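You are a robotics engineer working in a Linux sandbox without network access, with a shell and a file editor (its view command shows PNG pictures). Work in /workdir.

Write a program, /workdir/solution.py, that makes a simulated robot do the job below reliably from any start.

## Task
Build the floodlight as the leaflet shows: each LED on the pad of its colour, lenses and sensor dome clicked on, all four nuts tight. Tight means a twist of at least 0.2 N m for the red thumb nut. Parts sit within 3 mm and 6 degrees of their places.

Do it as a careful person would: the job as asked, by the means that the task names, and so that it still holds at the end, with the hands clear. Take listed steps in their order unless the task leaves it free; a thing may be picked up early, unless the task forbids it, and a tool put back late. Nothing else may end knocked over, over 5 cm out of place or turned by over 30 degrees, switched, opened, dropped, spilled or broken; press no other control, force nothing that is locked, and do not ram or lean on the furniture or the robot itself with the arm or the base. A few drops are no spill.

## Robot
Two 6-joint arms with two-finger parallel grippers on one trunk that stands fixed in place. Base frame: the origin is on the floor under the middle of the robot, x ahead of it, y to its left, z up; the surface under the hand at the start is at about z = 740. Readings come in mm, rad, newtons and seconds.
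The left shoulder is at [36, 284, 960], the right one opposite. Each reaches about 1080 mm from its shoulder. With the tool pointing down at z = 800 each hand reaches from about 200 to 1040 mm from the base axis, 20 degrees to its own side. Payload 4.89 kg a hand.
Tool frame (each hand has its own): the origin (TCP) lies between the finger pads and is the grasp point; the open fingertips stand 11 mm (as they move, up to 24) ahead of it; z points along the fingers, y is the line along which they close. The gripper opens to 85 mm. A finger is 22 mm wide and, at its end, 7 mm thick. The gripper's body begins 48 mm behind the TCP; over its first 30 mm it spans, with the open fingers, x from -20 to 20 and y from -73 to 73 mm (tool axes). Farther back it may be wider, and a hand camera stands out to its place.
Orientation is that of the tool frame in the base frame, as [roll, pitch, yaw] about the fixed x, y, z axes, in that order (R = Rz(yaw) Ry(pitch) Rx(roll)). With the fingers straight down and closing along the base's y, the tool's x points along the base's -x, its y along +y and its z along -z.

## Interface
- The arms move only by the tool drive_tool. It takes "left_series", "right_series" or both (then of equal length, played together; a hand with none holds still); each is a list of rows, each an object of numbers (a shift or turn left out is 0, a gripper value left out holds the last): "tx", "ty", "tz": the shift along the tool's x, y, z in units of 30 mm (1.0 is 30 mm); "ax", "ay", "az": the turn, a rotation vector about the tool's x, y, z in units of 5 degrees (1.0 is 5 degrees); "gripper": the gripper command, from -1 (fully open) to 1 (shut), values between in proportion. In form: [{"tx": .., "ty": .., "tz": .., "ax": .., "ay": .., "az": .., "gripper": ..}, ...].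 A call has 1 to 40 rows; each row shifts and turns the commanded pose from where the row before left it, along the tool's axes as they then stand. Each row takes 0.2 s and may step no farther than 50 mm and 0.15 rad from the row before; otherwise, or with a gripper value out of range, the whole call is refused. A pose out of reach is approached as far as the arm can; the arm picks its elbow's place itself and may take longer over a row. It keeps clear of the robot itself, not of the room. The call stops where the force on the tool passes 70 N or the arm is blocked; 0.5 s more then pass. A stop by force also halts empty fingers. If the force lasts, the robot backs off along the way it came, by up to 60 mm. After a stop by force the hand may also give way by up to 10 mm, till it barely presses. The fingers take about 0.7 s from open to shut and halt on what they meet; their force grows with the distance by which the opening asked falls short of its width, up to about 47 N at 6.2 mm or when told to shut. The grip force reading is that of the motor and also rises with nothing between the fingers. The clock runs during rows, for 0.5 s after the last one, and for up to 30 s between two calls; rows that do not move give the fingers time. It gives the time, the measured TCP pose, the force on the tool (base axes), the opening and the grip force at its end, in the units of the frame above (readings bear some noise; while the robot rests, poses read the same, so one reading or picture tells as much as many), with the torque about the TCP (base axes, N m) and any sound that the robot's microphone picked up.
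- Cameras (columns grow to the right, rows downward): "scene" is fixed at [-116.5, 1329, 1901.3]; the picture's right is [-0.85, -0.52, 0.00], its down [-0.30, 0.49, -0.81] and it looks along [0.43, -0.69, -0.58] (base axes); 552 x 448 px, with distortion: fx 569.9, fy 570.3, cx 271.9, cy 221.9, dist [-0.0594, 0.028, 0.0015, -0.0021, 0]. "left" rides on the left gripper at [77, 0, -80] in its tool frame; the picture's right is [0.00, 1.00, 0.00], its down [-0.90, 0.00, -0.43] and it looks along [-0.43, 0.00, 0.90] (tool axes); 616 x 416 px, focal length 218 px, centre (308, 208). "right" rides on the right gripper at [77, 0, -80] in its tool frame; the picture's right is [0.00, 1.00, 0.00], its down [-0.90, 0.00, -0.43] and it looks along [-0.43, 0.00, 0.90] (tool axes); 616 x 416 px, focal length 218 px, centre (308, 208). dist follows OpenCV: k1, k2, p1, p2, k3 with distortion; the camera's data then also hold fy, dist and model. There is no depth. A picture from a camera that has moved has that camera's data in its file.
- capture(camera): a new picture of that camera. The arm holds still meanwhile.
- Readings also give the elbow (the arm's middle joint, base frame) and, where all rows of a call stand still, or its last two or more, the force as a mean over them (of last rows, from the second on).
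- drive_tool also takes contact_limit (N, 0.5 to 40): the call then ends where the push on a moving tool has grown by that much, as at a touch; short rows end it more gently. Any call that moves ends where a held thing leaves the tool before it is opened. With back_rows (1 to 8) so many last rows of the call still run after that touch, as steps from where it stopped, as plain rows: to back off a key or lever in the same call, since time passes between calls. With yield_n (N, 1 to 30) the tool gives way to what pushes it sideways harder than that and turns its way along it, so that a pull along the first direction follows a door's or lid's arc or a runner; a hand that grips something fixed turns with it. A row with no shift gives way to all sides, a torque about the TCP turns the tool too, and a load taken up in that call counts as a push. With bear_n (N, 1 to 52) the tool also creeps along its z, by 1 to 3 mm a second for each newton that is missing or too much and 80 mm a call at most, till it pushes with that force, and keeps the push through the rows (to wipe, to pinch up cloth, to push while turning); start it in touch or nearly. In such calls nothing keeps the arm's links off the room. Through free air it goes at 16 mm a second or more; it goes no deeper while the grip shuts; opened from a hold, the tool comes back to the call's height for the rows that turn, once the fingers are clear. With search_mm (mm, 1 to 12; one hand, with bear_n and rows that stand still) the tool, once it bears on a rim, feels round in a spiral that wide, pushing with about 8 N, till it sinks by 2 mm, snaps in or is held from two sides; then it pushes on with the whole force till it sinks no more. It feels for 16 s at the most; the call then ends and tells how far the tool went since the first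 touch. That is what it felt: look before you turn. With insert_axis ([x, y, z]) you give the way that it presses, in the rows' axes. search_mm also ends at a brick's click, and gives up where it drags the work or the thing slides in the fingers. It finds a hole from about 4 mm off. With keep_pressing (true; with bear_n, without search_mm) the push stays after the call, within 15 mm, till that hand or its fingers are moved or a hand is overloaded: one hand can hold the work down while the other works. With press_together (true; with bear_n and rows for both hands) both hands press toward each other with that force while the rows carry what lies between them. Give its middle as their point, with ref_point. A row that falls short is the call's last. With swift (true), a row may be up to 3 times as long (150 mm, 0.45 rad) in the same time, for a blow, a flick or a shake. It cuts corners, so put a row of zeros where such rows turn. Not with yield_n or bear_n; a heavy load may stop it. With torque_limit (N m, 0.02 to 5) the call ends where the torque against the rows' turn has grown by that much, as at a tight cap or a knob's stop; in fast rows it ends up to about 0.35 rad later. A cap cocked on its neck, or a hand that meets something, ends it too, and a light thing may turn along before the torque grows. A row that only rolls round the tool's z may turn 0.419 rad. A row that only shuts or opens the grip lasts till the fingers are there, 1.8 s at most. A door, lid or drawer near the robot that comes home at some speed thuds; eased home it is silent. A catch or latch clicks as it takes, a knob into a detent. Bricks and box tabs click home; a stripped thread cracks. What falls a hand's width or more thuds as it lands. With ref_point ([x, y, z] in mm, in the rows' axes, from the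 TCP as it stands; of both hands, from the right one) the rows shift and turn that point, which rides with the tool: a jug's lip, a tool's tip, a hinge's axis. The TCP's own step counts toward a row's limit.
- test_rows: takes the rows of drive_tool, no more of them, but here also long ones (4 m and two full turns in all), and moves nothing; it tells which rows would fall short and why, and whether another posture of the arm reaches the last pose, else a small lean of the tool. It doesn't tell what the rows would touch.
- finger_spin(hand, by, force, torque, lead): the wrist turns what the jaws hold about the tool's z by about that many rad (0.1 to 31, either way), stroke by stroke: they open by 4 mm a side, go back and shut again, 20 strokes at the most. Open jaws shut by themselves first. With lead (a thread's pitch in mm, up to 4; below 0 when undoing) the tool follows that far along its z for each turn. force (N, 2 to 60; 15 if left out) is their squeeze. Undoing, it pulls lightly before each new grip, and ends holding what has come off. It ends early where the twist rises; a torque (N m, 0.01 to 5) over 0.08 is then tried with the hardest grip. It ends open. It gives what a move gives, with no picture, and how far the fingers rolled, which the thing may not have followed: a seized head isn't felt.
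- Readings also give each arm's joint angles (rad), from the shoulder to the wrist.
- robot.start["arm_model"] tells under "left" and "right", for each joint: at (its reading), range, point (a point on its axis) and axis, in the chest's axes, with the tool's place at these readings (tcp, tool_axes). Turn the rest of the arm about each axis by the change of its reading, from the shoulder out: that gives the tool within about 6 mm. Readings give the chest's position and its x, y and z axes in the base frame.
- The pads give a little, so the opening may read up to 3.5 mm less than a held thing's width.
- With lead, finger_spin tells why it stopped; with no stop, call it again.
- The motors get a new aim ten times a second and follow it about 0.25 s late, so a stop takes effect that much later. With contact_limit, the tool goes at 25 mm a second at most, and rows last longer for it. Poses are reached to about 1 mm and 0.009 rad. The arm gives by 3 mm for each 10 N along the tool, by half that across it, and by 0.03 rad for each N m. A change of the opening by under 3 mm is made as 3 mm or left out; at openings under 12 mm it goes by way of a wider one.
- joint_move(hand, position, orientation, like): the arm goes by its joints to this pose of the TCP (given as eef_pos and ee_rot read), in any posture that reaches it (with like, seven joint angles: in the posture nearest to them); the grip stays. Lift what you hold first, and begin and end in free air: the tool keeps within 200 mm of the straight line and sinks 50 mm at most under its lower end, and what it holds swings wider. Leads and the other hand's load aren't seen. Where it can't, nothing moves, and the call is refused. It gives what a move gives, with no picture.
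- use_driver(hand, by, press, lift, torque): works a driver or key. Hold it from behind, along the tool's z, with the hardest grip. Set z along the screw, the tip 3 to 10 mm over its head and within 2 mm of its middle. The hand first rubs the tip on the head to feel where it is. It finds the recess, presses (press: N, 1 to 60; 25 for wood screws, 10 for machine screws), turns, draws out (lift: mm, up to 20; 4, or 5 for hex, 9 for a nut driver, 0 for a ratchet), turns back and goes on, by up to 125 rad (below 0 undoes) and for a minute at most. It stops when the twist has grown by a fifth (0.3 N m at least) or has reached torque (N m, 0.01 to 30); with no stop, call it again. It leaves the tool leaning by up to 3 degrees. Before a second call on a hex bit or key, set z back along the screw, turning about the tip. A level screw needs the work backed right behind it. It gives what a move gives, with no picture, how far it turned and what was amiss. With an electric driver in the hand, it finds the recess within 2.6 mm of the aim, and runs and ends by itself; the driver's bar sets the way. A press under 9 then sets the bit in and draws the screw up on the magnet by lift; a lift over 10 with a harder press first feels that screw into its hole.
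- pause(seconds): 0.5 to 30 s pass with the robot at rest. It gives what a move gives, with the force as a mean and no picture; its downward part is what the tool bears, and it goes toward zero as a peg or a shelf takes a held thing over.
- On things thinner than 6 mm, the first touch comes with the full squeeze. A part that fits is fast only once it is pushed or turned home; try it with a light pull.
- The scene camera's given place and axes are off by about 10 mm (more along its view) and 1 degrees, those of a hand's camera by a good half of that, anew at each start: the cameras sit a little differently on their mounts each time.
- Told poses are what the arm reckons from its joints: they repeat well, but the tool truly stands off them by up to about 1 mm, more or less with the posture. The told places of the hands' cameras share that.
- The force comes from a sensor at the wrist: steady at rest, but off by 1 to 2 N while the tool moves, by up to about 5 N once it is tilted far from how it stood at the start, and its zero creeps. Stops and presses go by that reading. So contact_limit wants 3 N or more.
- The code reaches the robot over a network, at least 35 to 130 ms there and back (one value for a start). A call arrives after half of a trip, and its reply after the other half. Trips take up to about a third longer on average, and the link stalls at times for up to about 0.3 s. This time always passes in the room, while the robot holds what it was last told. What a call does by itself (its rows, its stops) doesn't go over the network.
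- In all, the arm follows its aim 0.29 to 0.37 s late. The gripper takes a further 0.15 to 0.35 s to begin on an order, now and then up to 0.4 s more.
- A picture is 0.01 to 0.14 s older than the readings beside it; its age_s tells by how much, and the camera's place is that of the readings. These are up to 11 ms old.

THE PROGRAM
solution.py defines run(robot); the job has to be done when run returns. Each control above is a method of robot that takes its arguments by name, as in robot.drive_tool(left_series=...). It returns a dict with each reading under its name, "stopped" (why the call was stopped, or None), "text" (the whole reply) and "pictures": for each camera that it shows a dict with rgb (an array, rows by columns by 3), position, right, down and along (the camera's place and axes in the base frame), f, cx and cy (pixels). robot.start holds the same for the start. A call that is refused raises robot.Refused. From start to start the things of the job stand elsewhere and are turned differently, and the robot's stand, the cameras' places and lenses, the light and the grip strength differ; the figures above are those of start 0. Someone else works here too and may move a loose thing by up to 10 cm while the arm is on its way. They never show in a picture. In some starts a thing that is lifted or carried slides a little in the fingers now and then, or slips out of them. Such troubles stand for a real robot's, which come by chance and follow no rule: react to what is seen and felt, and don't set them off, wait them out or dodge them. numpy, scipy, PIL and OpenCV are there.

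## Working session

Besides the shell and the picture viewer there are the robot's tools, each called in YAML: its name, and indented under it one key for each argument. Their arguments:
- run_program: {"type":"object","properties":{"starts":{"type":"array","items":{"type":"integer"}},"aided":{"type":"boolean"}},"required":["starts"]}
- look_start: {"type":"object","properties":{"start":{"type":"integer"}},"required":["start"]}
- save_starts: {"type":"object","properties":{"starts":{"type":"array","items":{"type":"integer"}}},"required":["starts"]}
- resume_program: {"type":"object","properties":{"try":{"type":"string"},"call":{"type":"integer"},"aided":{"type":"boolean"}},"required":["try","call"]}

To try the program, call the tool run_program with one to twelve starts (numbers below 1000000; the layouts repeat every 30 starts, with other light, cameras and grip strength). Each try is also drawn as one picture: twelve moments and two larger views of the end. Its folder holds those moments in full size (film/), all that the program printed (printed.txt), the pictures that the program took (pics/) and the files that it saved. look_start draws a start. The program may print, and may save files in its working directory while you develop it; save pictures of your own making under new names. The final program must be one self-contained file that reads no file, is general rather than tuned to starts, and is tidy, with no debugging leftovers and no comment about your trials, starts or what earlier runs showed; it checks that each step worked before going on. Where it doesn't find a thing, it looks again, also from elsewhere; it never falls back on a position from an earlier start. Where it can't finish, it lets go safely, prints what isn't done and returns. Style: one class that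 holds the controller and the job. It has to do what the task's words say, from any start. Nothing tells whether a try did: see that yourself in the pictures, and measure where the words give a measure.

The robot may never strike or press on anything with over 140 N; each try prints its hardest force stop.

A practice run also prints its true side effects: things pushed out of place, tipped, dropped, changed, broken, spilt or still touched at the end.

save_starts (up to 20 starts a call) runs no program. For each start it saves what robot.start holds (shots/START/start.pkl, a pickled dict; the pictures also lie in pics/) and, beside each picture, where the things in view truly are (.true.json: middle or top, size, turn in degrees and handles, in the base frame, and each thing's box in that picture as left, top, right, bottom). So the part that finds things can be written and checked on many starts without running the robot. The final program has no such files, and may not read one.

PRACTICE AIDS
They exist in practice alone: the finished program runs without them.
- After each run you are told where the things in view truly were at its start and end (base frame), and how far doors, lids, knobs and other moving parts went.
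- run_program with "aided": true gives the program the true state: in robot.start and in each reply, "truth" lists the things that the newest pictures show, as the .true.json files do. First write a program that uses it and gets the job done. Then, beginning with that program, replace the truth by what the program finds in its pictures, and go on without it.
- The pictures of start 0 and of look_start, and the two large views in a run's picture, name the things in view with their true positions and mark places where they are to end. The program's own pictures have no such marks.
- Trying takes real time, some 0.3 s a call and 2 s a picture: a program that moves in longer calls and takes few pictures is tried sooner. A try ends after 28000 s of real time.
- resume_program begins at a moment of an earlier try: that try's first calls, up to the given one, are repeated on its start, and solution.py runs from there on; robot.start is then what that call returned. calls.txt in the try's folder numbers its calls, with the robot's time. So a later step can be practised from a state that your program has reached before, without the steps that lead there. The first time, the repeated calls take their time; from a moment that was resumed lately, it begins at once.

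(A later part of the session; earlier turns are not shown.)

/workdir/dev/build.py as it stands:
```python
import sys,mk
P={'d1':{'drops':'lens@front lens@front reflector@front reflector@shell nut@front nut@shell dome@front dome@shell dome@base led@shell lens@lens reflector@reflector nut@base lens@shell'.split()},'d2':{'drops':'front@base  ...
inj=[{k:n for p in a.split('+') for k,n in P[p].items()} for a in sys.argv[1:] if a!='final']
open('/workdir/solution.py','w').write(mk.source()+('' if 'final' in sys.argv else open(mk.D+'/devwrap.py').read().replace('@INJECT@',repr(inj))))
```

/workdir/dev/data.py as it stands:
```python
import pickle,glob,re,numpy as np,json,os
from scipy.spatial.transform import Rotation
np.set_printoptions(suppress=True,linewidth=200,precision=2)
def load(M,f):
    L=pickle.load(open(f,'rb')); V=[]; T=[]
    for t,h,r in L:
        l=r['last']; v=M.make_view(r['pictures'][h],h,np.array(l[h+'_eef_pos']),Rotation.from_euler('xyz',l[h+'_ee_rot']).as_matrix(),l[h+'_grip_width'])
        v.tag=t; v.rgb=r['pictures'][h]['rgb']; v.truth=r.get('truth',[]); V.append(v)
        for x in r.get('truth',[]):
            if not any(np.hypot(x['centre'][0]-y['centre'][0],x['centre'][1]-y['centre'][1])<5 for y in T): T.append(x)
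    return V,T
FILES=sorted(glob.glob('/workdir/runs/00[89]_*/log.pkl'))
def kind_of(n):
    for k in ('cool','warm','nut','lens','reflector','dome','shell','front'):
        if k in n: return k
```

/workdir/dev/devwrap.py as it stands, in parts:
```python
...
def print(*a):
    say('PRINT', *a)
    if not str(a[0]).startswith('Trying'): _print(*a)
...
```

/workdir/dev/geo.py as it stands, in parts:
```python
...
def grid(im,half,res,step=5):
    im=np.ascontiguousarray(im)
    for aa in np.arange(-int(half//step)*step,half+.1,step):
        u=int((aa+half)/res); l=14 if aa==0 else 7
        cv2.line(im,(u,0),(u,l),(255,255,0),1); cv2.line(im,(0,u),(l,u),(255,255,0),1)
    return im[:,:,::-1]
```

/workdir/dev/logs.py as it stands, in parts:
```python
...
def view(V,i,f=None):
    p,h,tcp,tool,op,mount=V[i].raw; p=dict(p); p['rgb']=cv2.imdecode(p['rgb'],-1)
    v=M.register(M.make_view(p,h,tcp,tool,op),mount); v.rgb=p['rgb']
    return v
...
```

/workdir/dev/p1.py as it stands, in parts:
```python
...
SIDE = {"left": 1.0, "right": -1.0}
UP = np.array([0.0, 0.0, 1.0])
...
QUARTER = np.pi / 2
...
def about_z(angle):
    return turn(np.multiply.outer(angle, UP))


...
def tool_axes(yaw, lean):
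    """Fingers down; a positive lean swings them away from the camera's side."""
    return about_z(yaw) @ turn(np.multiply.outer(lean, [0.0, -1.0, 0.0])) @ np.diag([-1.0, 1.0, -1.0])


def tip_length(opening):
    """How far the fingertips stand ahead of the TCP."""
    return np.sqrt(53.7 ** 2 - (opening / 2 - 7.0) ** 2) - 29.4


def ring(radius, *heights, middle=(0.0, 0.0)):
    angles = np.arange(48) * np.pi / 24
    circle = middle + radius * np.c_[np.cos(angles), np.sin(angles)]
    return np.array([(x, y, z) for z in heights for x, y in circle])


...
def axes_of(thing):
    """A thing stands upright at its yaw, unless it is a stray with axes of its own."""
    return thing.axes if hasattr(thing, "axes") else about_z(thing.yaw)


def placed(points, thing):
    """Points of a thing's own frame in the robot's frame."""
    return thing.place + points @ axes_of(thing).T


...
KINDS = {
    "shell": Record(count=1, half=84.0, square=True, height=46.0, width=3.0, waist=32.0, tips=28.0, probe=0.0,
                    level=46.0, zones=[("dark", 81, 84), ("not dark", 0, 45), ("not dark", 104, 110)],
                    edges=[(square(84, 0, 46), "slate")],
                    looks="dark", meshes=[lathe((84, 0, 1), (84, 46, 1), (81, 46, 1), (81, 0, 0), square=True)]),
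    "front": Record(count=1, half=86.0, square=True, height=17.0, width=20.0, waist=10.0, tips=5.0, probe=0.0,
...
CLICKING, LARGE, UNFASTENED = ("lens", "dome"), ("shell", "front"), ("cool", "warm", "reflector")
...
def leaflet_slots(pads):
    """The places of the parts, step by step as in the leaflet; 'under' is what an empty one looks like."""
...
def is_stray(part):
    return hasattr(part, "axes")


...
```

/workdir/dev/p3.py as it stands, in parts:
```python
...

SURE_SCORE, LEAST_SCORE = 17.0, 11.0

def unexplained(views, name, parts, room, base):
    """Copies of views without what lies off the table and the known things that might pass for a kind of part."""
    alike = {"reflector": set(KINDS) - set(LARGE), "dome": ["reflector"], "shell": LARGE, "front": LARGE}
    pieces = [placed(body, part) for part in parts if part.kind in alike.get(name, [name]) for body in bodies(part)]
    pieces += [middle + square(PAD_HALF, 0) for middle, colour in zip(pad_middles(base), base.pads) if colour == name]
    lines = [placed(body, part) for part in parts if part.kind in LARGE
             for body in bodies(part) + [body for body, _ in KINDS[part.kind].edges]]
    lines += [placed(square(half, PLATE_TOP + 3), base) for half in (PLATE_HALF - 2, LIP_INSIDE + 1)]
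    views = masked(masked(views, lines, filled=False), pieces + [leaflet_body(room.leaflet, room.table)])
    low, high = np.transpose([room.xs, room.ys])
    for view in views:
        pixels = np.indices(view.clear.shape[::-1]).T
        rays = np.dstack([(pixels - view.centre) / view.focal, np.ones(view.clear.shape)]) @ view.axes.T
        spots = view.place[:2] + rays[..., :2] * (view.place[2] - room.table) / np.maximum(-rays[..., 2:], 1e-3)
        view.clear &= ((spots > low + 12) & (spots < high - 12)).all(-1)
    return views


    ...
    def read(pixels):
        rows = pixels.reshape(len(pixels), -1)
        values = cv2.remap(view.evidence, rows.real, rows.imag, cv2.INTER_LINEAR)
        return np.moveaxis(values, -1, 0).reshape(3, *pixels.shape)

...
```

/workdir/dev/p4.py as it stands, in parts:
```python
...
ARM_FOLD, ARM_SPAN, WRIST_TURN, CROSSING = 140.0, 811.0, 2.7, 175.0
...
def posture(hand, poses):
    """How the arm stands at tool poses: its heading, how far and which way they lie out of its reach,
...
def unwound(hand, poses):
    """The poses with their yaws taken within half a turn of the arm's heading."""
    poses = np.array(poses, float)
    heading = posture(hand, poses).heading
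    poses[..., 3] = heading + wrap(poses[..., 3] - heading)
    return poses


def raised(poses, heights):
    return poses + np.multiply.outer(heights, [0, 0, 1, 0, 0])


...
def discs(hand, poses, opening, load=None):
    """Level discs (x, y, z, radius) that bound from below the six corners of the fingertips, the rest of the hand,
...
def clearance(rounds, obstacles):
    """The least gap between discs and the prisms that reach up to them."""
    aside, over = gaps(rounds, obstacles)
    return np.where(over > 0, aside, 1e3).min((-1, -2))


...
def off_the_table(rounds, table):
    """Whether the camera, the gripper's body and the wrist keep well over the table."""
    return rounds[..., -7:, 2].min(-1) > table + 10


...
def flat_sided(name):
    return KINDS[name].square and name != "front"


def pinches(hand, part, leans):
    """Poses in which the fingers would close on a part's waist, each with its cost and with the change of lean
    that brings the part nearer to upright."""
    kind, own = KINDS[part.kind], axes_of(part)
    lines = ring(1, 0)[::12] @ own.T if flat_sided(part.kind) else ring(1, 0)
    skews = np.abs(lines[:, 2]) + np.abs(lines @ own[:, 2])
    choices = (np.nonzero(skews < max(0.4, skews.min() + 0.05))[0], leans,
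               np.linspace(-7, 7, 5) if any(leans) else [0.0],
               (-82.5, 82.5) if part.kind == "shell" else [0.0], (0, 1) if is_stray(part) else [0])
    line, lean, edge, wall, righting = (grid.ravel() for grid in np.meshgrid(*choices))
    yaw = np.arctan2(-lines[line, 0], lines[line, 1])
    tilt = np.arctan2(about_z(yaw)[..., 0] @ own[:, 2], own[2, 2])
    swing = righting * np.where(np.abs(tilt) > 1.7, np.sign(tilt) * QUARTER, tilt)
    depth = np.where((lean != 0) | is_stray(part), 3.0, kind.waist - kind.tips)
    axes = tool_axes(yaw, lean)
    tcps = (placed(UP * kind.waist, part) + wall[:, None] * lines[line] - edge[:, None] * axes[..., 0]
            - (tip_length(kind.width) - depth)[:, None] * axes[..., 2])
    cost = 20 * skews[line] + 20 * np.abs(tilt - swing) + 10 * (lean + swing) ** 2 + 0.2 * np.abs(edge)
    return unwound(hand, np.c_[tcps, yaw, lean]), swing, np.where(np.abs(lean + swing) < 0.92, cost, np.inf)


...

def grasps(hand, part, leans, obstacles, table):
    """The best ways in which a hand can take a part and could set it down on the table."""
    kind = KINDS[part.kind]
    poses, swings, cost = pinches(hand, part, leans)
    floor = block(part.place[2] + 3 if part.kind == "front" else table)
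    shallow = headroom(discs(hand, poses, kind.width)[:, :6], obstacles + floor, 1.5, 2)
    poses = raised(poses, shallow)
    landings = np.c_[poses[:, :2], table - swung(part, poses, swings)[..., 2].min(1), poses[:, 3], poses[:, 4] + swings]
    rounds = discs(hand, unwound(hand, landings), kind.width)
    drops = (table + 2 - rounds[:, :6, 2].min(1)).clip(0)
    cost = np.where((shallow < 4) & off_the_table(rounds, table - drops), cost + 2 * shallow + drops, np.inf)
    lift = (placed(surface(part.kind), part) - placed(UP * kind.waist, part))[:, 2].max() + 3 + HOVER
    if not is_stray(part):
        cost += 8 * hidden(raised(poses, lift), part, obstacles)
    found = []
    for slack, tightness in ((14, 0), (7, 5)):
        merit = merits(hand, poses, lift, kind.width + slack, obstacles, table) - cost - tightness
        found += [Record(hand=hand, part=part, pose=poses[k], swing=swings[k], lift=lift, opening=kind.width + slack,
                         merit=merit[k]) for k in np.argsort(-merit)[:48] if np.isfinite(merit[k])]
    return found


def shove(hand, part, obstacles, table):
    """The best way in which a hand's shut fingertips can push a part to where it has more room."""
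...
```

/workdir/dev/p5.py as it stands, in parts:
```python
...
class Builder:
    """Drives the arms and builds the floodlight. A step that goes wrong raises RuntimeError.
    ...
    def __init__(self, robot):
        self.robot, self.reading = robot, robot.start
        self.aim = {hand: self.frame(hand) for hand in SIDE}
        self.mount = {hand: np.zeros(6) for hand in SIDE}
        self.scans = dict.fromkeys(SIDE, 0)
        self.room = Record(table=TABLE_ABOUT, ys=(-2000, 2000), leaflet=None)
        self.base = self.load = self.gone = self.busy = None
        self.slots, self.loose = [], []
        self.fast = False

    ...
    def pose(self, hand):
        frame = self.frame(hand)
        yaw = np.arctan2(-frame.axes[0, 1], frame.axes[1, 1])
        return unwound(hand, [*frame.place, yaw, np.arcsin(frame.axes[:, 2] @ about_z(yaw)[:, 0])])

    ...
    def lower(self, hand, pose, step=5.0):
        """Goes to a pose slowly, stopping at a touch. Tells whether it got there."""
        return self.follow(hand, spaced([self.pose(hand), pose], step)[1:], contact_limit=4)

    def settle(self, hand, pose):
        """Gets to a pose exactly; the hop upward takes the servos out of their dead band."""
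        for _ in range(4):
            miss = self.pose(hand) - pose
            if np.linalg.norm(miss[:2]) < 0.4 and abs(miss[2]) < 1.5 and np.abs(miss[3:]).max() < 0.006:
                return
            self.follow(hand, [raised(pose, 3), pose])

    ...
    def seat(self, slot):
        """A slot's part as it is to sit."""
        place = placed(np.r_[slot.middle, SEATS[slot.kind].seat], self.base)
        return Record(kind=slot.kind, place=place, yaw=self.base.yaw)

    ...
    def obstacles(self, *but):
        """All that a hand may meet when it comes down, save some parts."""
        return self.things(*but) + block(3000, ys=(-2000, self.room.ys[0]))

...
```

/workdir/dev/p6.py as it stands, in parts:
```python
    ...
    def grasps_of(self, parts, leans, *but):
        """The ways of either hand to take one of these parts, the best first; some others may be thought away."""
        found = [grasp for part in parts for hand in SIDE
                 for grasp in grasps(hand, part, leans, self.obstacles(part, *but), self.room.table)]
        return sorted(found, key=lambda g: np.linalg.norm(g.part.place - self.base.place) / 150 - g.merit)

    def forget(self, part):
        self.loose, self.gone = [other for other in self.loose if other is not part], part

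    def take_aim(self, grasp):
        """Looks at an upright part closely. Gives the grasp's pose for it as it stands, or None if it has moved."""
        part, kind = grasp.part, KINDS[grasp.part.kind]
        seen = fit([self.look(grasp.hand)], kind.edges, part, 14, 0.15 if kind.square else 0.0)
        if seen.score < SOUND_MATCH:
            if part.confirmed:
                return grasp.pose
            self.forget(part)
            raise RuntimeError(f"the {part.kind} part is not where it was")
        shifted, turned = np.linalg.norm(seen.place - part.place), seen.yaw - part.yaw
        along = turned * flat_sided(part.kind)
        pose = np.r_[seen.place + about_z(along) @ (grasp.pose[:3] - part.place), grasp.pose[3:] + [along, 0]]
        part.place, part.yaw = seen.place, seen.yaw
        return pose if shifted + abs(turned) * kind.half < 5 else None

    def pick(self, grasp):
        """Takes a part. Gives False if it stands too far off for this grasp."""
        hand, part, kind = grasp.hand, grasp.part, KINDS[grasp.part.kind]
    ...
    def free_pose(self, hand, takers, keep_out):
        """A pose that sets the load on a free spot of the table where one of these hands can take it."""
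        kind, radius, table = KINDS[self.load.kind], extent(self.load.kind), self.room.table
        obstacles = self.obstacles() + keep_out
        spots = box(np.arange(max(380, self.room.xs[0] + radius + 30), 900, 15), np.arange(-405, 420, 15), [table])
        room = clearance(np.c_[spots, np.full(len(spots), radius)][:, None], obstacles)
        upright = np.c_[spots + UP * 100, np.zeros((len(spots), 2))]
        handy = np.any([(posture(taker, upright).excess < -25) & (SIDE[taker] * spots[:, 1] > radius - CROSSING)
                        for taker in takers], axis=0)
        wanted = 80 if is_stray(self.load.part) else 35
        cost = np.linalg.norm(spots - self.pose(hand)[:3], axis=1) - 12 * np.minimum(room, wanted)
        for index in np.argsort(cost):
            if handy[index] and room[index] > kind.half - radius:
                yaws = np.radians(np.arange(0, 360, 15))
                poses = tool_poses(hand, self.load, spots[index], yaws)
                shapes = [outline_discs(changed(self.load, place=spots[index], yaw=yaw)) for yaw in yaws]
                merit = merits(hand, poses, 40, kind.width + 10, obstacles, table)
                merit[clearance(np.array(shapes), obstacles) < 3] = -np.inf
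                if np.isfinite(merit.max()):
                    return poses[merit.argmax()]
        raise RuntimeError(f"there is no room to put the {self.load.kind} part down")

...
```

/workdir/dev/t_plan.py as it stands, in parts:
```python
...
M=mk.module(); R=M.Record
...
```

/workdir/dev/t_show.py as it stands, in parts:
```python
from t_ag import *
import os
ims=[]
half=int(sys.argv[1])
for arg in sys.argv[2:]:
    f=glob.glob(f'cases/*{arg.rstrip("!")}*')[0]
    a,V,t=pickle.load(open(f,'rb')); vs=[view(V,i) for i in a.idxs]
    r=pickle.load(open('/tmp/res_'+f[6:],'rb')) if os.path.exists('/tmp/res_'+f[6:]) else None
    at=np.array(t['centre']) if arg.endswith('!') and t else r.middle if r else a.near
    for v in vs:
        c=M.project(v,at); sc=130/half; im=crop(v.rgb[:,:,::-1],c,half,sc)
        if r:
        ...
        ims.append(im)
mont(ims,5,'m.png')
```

```bash
cd /workdir/dev && export OMP_NUM_THREADS=1 OPENBLAS_NUM_THREADS=1; cat > t_case.py <<'E'
from t_plan import *
import glob
def case(pat):
    a,V,t=pickle.load(open(sorted(glob.glob(f'cases/*{pat}*'))[0],'rb'))
    b=M.Builder.__new__(M.Builder); b.base,b.room,b.loose=a.base,a.room,a.loose+[a.res]; b.slots=M.leaflet_slots(b.base.pads); b.load=b.gone=b.busy=None; b.tried=[]
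    for s in b.slots: s.done=any(f.kind==s.kind and np.linalg.norm(f.place-b.seat(s).place)<3 for f in a.fitted)
    return b,a.res,t
E
cat > /tmp/t1.py <<'E'
import sys; sys.path.insert(0,'/workdir/dev')
from t_case import *
np.set_printoptions(precision=2,suppress=True,linewidth=200)
b,p,t=case('024_115_038'); print(p.middle,p.axes[:,2],b.base.place,b.room)
obs=b.obstacles(p)
for hand in M.SIDE:
  for lean in (0,0.15,-0.15,0.3,-0.3):
    yaw=np.radians(np.arange(0,360,30)); tip=np.array([906,-80,752.])
    poses=M.unwound(hand,np.c_[tip-M.tip_length(0)*M.tool_axes(yaw,lean+0*yaw)[...,2],yaw,lean+0*yaw])
    print(hand,lean,'ex',M.posture(hand,M.raised(poses,40)).excess.round(),'gap',M.clearance(M.discs(hand,poses,0),obs).round())
E
python /tmp/t1.py
```

```text
[905.81 -49.6  752.54] [-0.47 -0.88  0.  ] [800.97 -35.89 740.04] namespace(table=np.float64(740.0431378348453), xs=(np.float64(374.0), np.float64(1182.0)), ys=(np.float64(-636.0), np.float64(568.0)), leaflet=namespace(x=np.float64(990.0), ys=(np.float64(-248.0), np.float64(190.0))))
left 0 ex [68. 68. 68. 68. 68. 68. 68. 68. 68. 68. 68. 68.] gap [  9.   7.   4.   3. -13.   1.   9.   7.   4.   3. -13.   1.]
left 0.15 ex [ 33.  48.  69.  89. 105. 110. 105.  89.  68.  48.  33.  27.] gap [ -4.   3.  -2.  -6. -10.   8.   9.   8.   6.   3.  -7.  -6.]
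left -0.15 ex [105.  89.  68.  48.  33.  27.  33.  48.  69.  89. 105. 110.] gap [  9.   8.   6.   3.  -7.  -6.  -4.   3.  -2.  -6. -10.   8.]
left 0.3 ex [  1.  30.  71. 111. 142. 153. 142. 112.  70.  29.  -1. -10.] gap [-16.  -4. -15.  -9.  -1.   2. -13.   2.   8.   3.  -1.  -8.]
left -0.3 ex [142. 112.  70.  29.  -1. -10.   1.  30.  71. 111. 142. 153.] gap [ 10.   9.   8.   3.  -0.  -8. -16.  -4. -15.  -9.  -1.   9.]
right 0 ex [-3. -3. -3. -3. -3. -3. -3. -3. -3. -3. -3. -3.] gap [  9.   7.   4.   3. -13.   1.   9.   7.   4.   3. -13.   1.]
right 0.15 ex [-41. -44. -35. -18.   4.  24.  36.  39.  30.  13.  -9. -28.] gap [ -4.   3.  -2.  -6. -10.   8.   9.   8.   6.   3.  -7.  -6.]
right -0.15 ex [ 36.  39.  30.  13.  -9. -28. -41. -44. -35. -18.   4.  24.] gap [  9.   8.   6.   3.  -7.  -6.  -4.   3.  -2.  -6. -10.   8.]
right 0.3 ex [-76. -81. -65. -31.  12.  51.  77.  81.  64.  29. -13. -51.] gap [-16.  -4. -15.  -9.  -1.   2. -13.   2.   8.   3.  -1.  -8.]
right -0.3 ex [ 77.  81.  64.  29. -13. -51. -76. -81. -65. -31.  12.  51.] gap [ 10.   9.   8.   3.  -0.  -8. -16.  -4. -15.  -9.  -1.   9.]
```

```bash
cd /workdir/dev && export OMP_NUM_THREADS=1 OPENBLAS_NUM_THREADS=1; mkdir -p old3 && cp p?.py old3/ && cat > ed.py <<'E'
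def sub(f,a,b):
    s=open(f).read(); assert s.count(a)==1,(f,a,s.count(a)); open(f,'w').write(s.replace(a,b))
E
python - <<'E'
from ed import sub
sub('p4.py','''    that brings the part nearer to upright."""
    kind, own = KINDS[part.kind], axes_of(part)
    lines = ring(1, 0)[::12] @ own.T if flat_sided(part.kind) else ring(1, 0)
    skews = np.abs(lines[:, 2]) + np.abs(lines @ own[:, 2])
    choices = (np.nonzero(skews < max(0.4, skews.min() + 0.05))[0], leans,
               np.linspace(-7, 7, 5) if any(leans) else [0.0],
               (-82.5, 82.5) if part.kind == "shell" else [0.0], (0, 1) if is_stray(part) else [0])
    line, lean, edge, wall, righting = (grid.ravel() for grid in np.meshgrid(*choices))
    yaw = np.arctan2(-lines[line, 0], lines[line, 1])
    tilt = np.arctan2(about_z(yaw)[..., 0] @ own[:, 2], own[2, 2])
    swing = righting * np.where(np.abs(tilt) > 1.7, np.sign(tilt) * QUARTER, tilt)
    depth = np.where((lean != 0) | is_stray(part), 3.0, kind.waist - kind.tips)
    axes = tool_axes(yaw, lean)
    tcps = (placed(UP * kind.waist, part) + wall[:, None] * lines[line] - edge[:, None] * axes[..., 0]
            - (tip_length(kind.width) - depth)[:, None] * axes[..., 2])
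    cost = 20 * skews[line] + 20 * np.abs(tilt - swing) + 10 * (lean + swing) ** 2 + 0.2 * np.abs(edge)
    return unwound(hand, np.c_[tcps, yaw, lean]), swing, np.where(np.abs(lean + swing) < 0.92, cost, np.inf)
''','''    that brings the part nearer to upright. A skew grip is good only for moving the part."""
    kind, own = KINDS[part.kind], axes_of(part)
    lines = ring(1, 0)[::12] @ own.T if flat_sided(part.kind) else ring(1, 0)
    if flat_sided(part.kind) and is_stray(part) and part.kind not in LARGE:
        lines = np.r_[lines, ring(1, 0)[::2]]
    local = np.abs(lines @ own)
    skews = np.abs(lines[:, 2]) + local[:, 2] + flat_sided(part.kind) * local[:, :2].min(1)
    choices = (range(len(lines)), leans, np.linspace(-7, 7, 5) if any(leans) else [0.0],
               (-82.5, 82.5) if part.kind == "shell" else [0.0], (0, 1) if is_stray(part) else [0])
    line, lean, edge, wall, righting = (grid.ravel() for grid in np.meshgrid(*choices))
    yaw = np.arctan2(-lines[line, 0], lines[line, 1])
    tilt = np.arctan2(about_z(yaw)[..., 0] @ own[:, 2], own[2, 2]) * (skews[line] < 0.4)
    swing = righting * np.where(np.abs(tilt) > 1.7, np.sign(tilt) * QUARTER, tilt)
    depth = np.where((lean != 0) | is_stray(part), 3.0 + 2 * is_stray(part), kind.waist - kind.tips)
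    axes = tool_axes(yaw, lean)
    tcps = (placed(UP * kind.waist, part) + wall[:, None] * lines[line] - edge[:, None] * axes[..., 0]
            - (tip_length(kind.width) - depth)[:, None] * axes[..., 2])
    cost = (25 * skews[line] - 20 * np.abs(swing) + (60 if part.kind in LARGE else 10) * (lean + swing) ** 2
            + 0.2 * np.abs(edge))
    return unwound(hand, np.c_[tcps, yaw, lean]), swing, np.where(np.abs(lean + swing) < 0.92, cost, np.inf)
''')
sub('p4.py','''def grasps(hand, part, leans, obstacles, table):
    """The best ways in which a hand can take a part and could set it down on the table."""''','''def grasps(hand, part, leans, obstacles, table, tried=()):
    """The best ways in which a hand can take a part and could set it down on the table; new ways are preferred."""''')
sub('p4.py','''    cost = np.where((shallow < 4) & off_the_table(rounds, table - drops), cost + 2 * shallow + drops, np.inf)
''','''    cost += 2 * shallow + drops + 12 * sum((np.abs(poses - old) < [12, 12, 12, 0.2, 0.2]).all(1) for old in tried)
    cost[(shallow > 4 + 2 * is_stray(part)) | ~off_the_table(rounds, table - drops)] = np.inf
''')
sub('p6.py','''self.obstacles(part, *but), self.room.table)]''','''self.obstacles(part, *but), self.room.table, self.tried)]''')
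sub('p5.py','''        self.slots, self.loose = [], []''','''        self.slots, self.loose, self.tried = [], [], []''')
sub('p6.py','''        self.forget(part)
        if free:
            self.settle(hand, raised(pose, grasp.lift))
        if not (free and self.lower(hand, pose) or self.pose(hand)[2] < pose[2] + 2):
            raise RuntimeError(f"the fingers met something on the way to the {part.kind} part")
        asked = max(kind.width - (3 if part.kind == "reflector" else 10), 0)
        least = max(kind.width - 4.5, asked + 1.2)
''','''        self.forget(part)
        self.tried.append(pose)
        if free:
            self.settle(hand, raised(pose, grasp.lift))
        short, width = (7, min(kind.width, kind.height)) if is_stray(part) else (2, kind.width)
        if not (free and self.lower(hand, pose) or self.pose(hand)[2] < pose[2] + short):
            raise RuntimeError(f"the fingers met something on the way to the {part.kind} part")
        asked = kind.width - 3 if part.kind == "reflector" else max(width - 10, 0)
        least = max(width - 4.5, asked + 1.2)
''')
sub('p3.py','SURE_SCORE, LEAST_SCORE = 17.0, 11.0','SURE_SCORE, LEAST_SCORE = 17.0, 8.0')
E
cat > t_gr.py <<'E'
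from t_case import *
np.set_printoptions(precision=2,suppress=True,linewidth=200)
for pat in sys.argv[1:]:
    b,p,t=case(pat); t0=time.time(); out=[]
    for n in range(3):
        w=b.grasps_of([p],M.LEANS)
        if not w: out.append('none push %.0f'%max(M.shove(h,p,b.obstacles(p),b.room.table).merit for h in M.SIDE)); break
        g=w[0]; out.append('%s %s sw %.2f m %.0f'%(g.hand[0],g.pose[2:].round(2),g.swing,g.merit)); b.tried.append(g.pose)
    print(pat,p.kind,' | '.join(out),'%.1fs'%((time.time()-t0)/3))
E
python t_gr.py 024_115_038 024_112_200 024_116_096 024_116_123 024_107_142 024_111_146 024_111_140 024_111_134 024_107_096 024_107_117 024_108_081 024_113_037 024_113_162 024_105_115 024_105_127
```

```text
024_115_038 nut r [772.34   0.26   0.15] sw -0.00 m -17 | r [772.34   0.     0.15] sw -0.00 m -19 | l [772.73  -3.01  -0.3 ] sw 0.00 m -28 1.0s
024_112_200 nut r [766.36  -1.57   0.67] sw 0.00 m -38 | r [764.34   1.57  -0.9 ] sw -0.00 m -42 | r [766.36  -1.57   0.67] sw 0.00 m -50 1.0s
024_116_096 reflector r [821.51   1.44   0.  ] sw 0.70 m 12 | l [821.51  -1.7    0.  ] sw -0.70 m 12 | l [821.51  -1.18   0.  ] sw -0.61 m 10 1.0s
024_116_123 reflector r [820.69   1.44   0.  ] sw 0.65 m 12 | l [820.69  -1.7    0.  ] sw -0.65 m 12 | l [820.69  -1.18   0.  ] sw -0.57 m 10 1.0s
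024_107_142 front r [819.2    1.44   0.45] sw -0.61 m 10 | r [819.2   -1.7   -0.45] sw 0.61 m 10 | r [818.24   1.44   0.67] sw -0.61 m 9 1.0s
024_111_146 nut l [771.73   0.     0.  ] sw 0.00 m 11 | l [770.88   0.     0.3 ] sw 0.00 m 7 | l [771.73   0.26   0.  ] sw 0.00 m 6 1.0s
024_111_140 nut l [765.55   1.05  -0.8 ] sw 1.57 m 16 | l [765.55  -2.09   0.8 ] sw -1.57 m 15 | l [766.57  -2.36   0.67] sw -1.57 m 10 1.0s
024_111_134 nut l [766.23   0.     0.  ] sw -0.00 m 5 | l [766.23   0.26   0.  ] sw -0.00 m -5 | l [766.23  -2.88   0.  ] sw 0.00 m -7 0.9s
024_107_096 shell l [808.54  -1.02   0.15] sw -0.22 m 14 | l [809.03  -1.02   0.15] sw -0.22 m 13 | r [808.54   2.12  -0.15] sw 0.22 m 13 0.1s
024_107_117 shell r [823.48   0.04   0.  ] sw 0.06 m 12 | l [828.38   0.04   0.  ] sw 0.06 m 9 | l [830.58  -1.53   0.  ] sw 0.03 m 7 0.1s
024_108_081 reflector r [779.79   1.18   0.3 ] sw -1.06 m 23 | l [779.79  -1.96  -0.3 ] sw 1.06 m 22 | r [780.33   0.92   0.15] sw -1.05 m 18 1.0s
024_113_037 cool r [767.31  -0.77   0.  ] sw 0.00 m 10 | r [768.31   0.8    0.  ] sw 0.00 m 9 | r [767.31   2.37   0.  ] sw 0.00 m 9 0.5s
024_113_162 lens r [771.99  -1.31   0.  ] sw 0.45 m 16 | r [771.99   1.83   0.  ] sw -0.45 m 15 | r [771.99  -1.57   0.  ] sw 0.44 m 15 1.1s
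024_105_115 nut l [765.62  -0.13   0.  ] sw 0.00 m 7 | r [765.62   0.13   0.  ] sw 0.00 m 7 | r [765.62   3.01   0.  ] sw -0.00 m 5 1.0s
024_105_127 nut r [763.95   1.18  -0.9 ] sw 1.57 m 16 | l [765.37  -1.96   0.8 ] sw -1.57 m 13 | r [771.12   0.79   0.  ] sw 0.00 m 12 1.0s
```

```bash
cd /workdir/dev && export OMP_NUM_THREADS=1 OPENBLAS_NUM_THREADS=1; python - <<'E'
from ed import sub
sub('p4.py','(25 * skews[line] - 20 * np.abs(swing) + (60 if part.kind in LARGE else 10) * (lean + swing) ** 2\n            + 0.2 * np.abs(edge))',
'(25 * (skews[line] - np.abs(swing)) + (60 if part.kind in LARGE else 10) * (lean + swing) ** 2\n            + 0.2 * np.abs(edge))')
sub('p6.py','''        handy = np.any([(posture(taker, upright).excess < -25) & (SIDE[taker] * spots[:, 1] > radius - CROSSING)
                        for taker in takers], axis=0)
        wanted = 80 if is_stray(self.load.part) else 35
        cost = np.linalg.norm(spots - self.pose(hand)[:3], axis=1) - 12 * np.minimum(room, wanted)
        for index in np.argsort(cost):
            if handy[index] and room[index] > kind.half - radius:
''','''        excess = np.min([posture(taker, upright).excess * (SIDE[taker] * spots[:, 1] > radius - CROSSING)
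                         for taker in takers], axis=0)
        wanted = 80 if is_stray(self.load.part) else 35
        cost = (np.linalg.norm(spots - self.pose(hand)[:3], axis=1) - 12 * np.minimum(room, wanted)
                + 3 * np.maximum(excess, -2 * wanted))
        for index in np.argsort(cost):
            if excess[index] < -25 and room[index] > kind.half - radius:
''')
sub('p3.py','''        spots = view.place[:2] + rays[..., :2] * (view.place[2] - room.table) / np.maximum(-rays[..., 2:], 1e-3)
        view.clear &= ((spots > low + 12) & (spots < high - 12)).all(-1)''','''        spots = view.place[:2] + rays[..., :2] * (view.place[2] - room.table - 15) / np.maximum(-rays[..., 2:], 1e-3)
        view.clear &= ((spots > low + 5) & (spots < high - 5)).all(-1)''')
E
python t_st.py 024_112 024_116; python t_show.py 45 024_112_200! 024_116_096!
```

```text
024_112_092_shell off  28 spot (0, 20) T   0 z 23 | tilt   0 d 0.4 sc 80 4s
024_112_111_nut off  63 spot (0, 4) T   0 z  7 | tilt   0 d 1.0 sc 18 3s
024_112_116_nut off   1 spot (0, 8) T   0 z  7 | tilt   0 d 0.9 sc 37 4s
024_112_124_nut off  52 spot (0, 7) T   0 z  7 | tilt   0 d 0.2 sc 44 3s
024_112_133_nut off  56 spot (1, 6) T   0 z  7 | tilt   0 d 1.3 sc 44 3s
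024_112_142_nut off 522 spot (529, 0) T  90 z 13 | tilt 141 d 551.1 sc 0 2s
024_112_159_nut off   7 spot (3, 0) T  90 z 13 | tilt  90 d 0.7 sc 12 3s
024_112_165_nut off 522 spot (529, 0) T  90 z 13 | tilt 105 d 547.9 sc 0 2s
024_112_183_nut off 522 spot (529, 0) T  90 z 13 | tilt 132 d 554.5 sc 0 2s
024_112_200_nut off   8 spot (3, 0) T  90 z 13 | tilt  90 d 0.9 sc 11 3s
024_112_206_nut off 522 spot (529, 0) T  90 z 13 | tilt  57 d 542.0 sc 0 2s
024_112_223_nut off   9 spot (3, 0) T  90 z 13 | tilt  90 d 0.8 sc 12 3s
024_116_062_reflector off  52 spot (16, 0) T  61 z 18 | tilt  61 d 1.1 sc 20 6s
024_116_067_reflector off  14 spot (8, 0) T  61 z 18 | tilt  61 d 0.3 sc 20 7s
024_116_073_reflector off  10 spot (0, 20) T   0 z 16 | tilt   0 d 0.4 sc 39 6s
024_116_096_reflector off   2 spot (6, 0) T  38 z 54 | tilt  40 d 1.8 sc 12 6s
024_116_113_reflector off  38 spot (10, 0) T  38 z 54 | tilt  37 d 0.9 sc 12 6s
024_116_118_reflector off 109 spot (12, 0) T  38 z 54 | tilt  36 d 1.0 sc 10 6s
024_116_123_reflector off 145 spot (13, 0) T  38 z 54 | tilt  37 d 0.6 sc 14 6s
024_116_128_reflector off  10 spot (9, 0) T  38 z 54 | tilt  37 d 1.6 sc 11 6s
024_116_133_reflector off 391 spot (168, 4) T  38 z 54 | tilt 142 d 625.4 sc 6 7s
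024_116_138_reflector off 332 spot (155, 5) T  38 z 54 | tilt  72 d 163.3 sc 4 7s
024_116_143_reflector off 304 spot (112, 12) T  38 z 54 | tilt 144 d 487.5 sc 5 7s
024_116_149_reflector off  11 spot (11, 0) T  37 z 54 | tilt  35 d 1.6 sc 11 6s
024_116_166_reflector off  39 spot (10, 0) T  37 z 54 | tilt  36 d 0.8 sc 9 6s
024_116_171_reflector off 109 spot (11, 0) T  37 z 54 | tilt  37 d 0.8 sc 11 6s
```

View /workdir/dev/m.png

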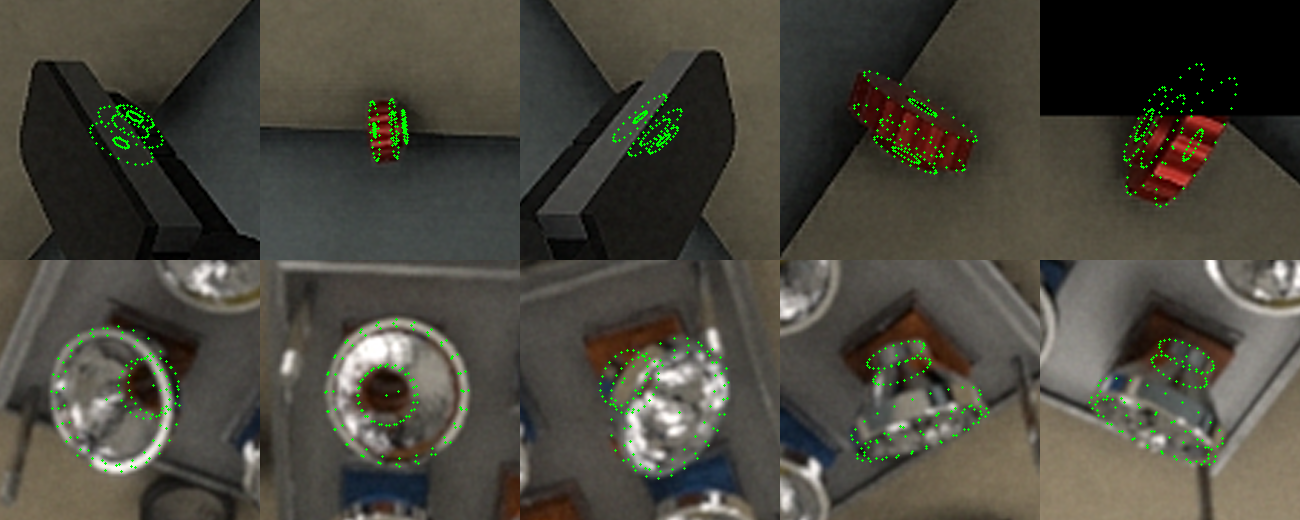

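```bash
cd /workdir && grep -n "reflector" dev/old/p6.py dev/old/p5.py | head; for r in runs/00[3-9]* runs/01[0-2]*; do grep -l "" $r/solution.py >/dev/null 2>&1 && echo $r $(grep -n -i -E "squeeze|grip\(" $r/solution.py | head -4 | cut -c1-110 | tr '\n' ';'); done | cut -c1-420 | tail -6
```

```text
dev/old/p6.py:31:        self.grip(hand, kind.width - (3 if part.kind == "reflector" else 10))
runs/009_start52 39: def grip(s,h,w):;
runs/009_start53 39: def grip(s,h,w):;
runs/009_start55 39: def grip(s,h,w):;
runs/010_start0 40: def grip(s,h,w):;48: s.move(h,[*s.aim[h][0][:2],max(900,s.aim[h][0][2])]); s.move(h,[*p,900],R); s.grip(h,min(85,w+14));;63: x.grip(h,w+8); x.show(h,' open',True); x.move(h,[*p,900]); x.cap(h,'after '+name);
runs/011_start0 40: def grip(s,h,w):;48: s.move(h,[*s.aim[h][0][:2],max(900,s.aim[h][0][2])]); s.move(h,[*p,900],R); s.grip(h,min(85,w+14));;
runs/012_start0 40: def grip(s,h,w):;48: s.move(h,[*s.aim[h][0][:2],max(900,s.aim[h][0][2])]); s.move(h,[*p,900],R); s.grip(h,min(85,w+14));53: s.move(h,[*p,z+3],R); s.move(h,[*p,z],R); s.grip(h,max(0,w-10));69: x.grip(h,w+8); x.move(h,[*p,900]); r=x.cap(h,'after '+name);
```

```bash
cd /workdir && sed -n 44,75p runs/010_start0/solution.py | cut -c1-170 | grep -n -i -E "refl|grip"; grep -i -A3 "refl" runs/010_start0/printed.txt runs/011_start0/printed.txt runs/012_start0/printed.txt | cut -c1-170 | head -14
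```

```text
5:        s.move(h,[*s.aim[h][0][:2],max(900,s.aim[h][0][2])]); s.move(h,[*p,900],R); s.grip(h,min(85,w+14)); s.move(h,[*p,z],R); s.grip(h,max(0,w-10))
20:        x.grip(h,w+8); x.show(h,' open',True); x.move(h,[*p,900]); x.cap(h,'after '+name)
27:        dz=x.pick(h,q,0,50,22,'refl'); p=put(pad,774,dz,off,'refl',50); leave(p,50,'refl')
28:    x.move(h,[*B,900]); x.cap(h,'all refl')
runs/010_start0/printed.txt:refl expect z 817.2 [736.4, 50.5, 824.5] F [0.4, -0.3, 1.5] T [0.02, 0.04, 0.01] w 48.7 stopped in row 8 (left hand): the force on the tool ch
runs/010_start0/printed.txt-   TEXT ["left joints allow a turn about the tool's z of: [3.316, -2.618]", "stopped in row 8 (left hand): the force on the tool changed by as
runs/010_start0/printed.txt- open [736.4, 50.5, 824.5] F [0.2, 0.0, 0.3] T [-0.02, 0.02, 0.0] w 58.8 None {}
runs/010_start0/printed.txt-   TEXT ["left joints allow a turn about the tool's z of: [3.316, -2.618]"]
--
runs/010_start0/printed.txt:refl expect z 817.2 [737.5, -21.0, 814.2] F [-0.3, -0.3, 0.4] T [0.04, -0.04, 0.0] w 40.9 None {}
runs/010_start0/printed.txt-   TEXT ["left joints allow a turn about the tool's z of: [3.316, -2.618]"]
runs/010_start0/printed.txt- open [737.5, -21.0, 814.2] F [-0.4, -0.2, 0.4] T [0.03, -0.05, 0.0] w 58.5 None {}
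runs/010_start0/printed.txt-   TEXT ["left joints allow a turn about the tool's z of: [3.316, -2.618]"]
--
runs/010_start0/printed.txt:refl expect z 817.2 [663.8, 53.5, 821.0] F [0.1, -0.3, 1.0] T [0.06, 0.0, 0.01] w 49.6 stopped in row 12 (left hand): the force on the tool ch
runs/010_start0/printed.txt-   TEXT ["left joints allow a turn about the tool's z of: [3.316, -2.618]", "stopped in row 12 (left hand): the force on the tool changed by a
runs/010_start0/printed.txt- open [663.9, 53.5, 820.8] F [-0.4, -0.3, 0.4] T [0.05, -0.05, 0.01] w 58.5 None {}
runs/010_start0/printed.txt-   TEXT ["left joints allow a turn about the tool's z of: [3.316, -2.618]"]
```

```bash
cd /workdir/dev && export OMP_NUM_THREADS=1 OPENBLAS_NUM_THREADS=1; python - <<'E'
from ed import sub
sub('p6.py','''        asked = kind.width - 3 if part.kind == "reflector" else max(width - 10, 0)
''','''        asked = kind.width - 3 - 4 * is_stray(part) if part.kind == "reflector" else max(width - 10, 0)
''')
sub('build.py',"'led':{","'a':{'cool':1,'warm':1,'reflector':4,'lens':4,'shell':1,'front':2,'nut':3,'dome':2},'b':{'lens':4,'shell':2,'front':3,'nut':5,'dome':3},'led':{")
E
python t_plan.py 0 3 17 25 | cut -c1-420; python build.py a b; (python t_st.py _nut _dome _reflector _cool _warm _shell _front _lens > /tmp/all.txt &) 
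```

```text
Traceback (most recent call last):
  File "/workdir/dev/t_plan.py", line 19, in <module>
    g=next((g for g in b.grasps_of(parts,[0.0]) if (g.hand in takers or slot.kind=='shell') and b.entry(g.hand,seat,M.hold(g,g.pose)) is not None),None)
                       ~~~~~~~~~~~^^^^^^^^^^^^^
  File "solution.py", line 1398, in grasps_of
    self.loose, self.gone = [other for other in self.loose if other is not part], part
    
AttributeError: 'Builder' object has no attribute 'tried'
```

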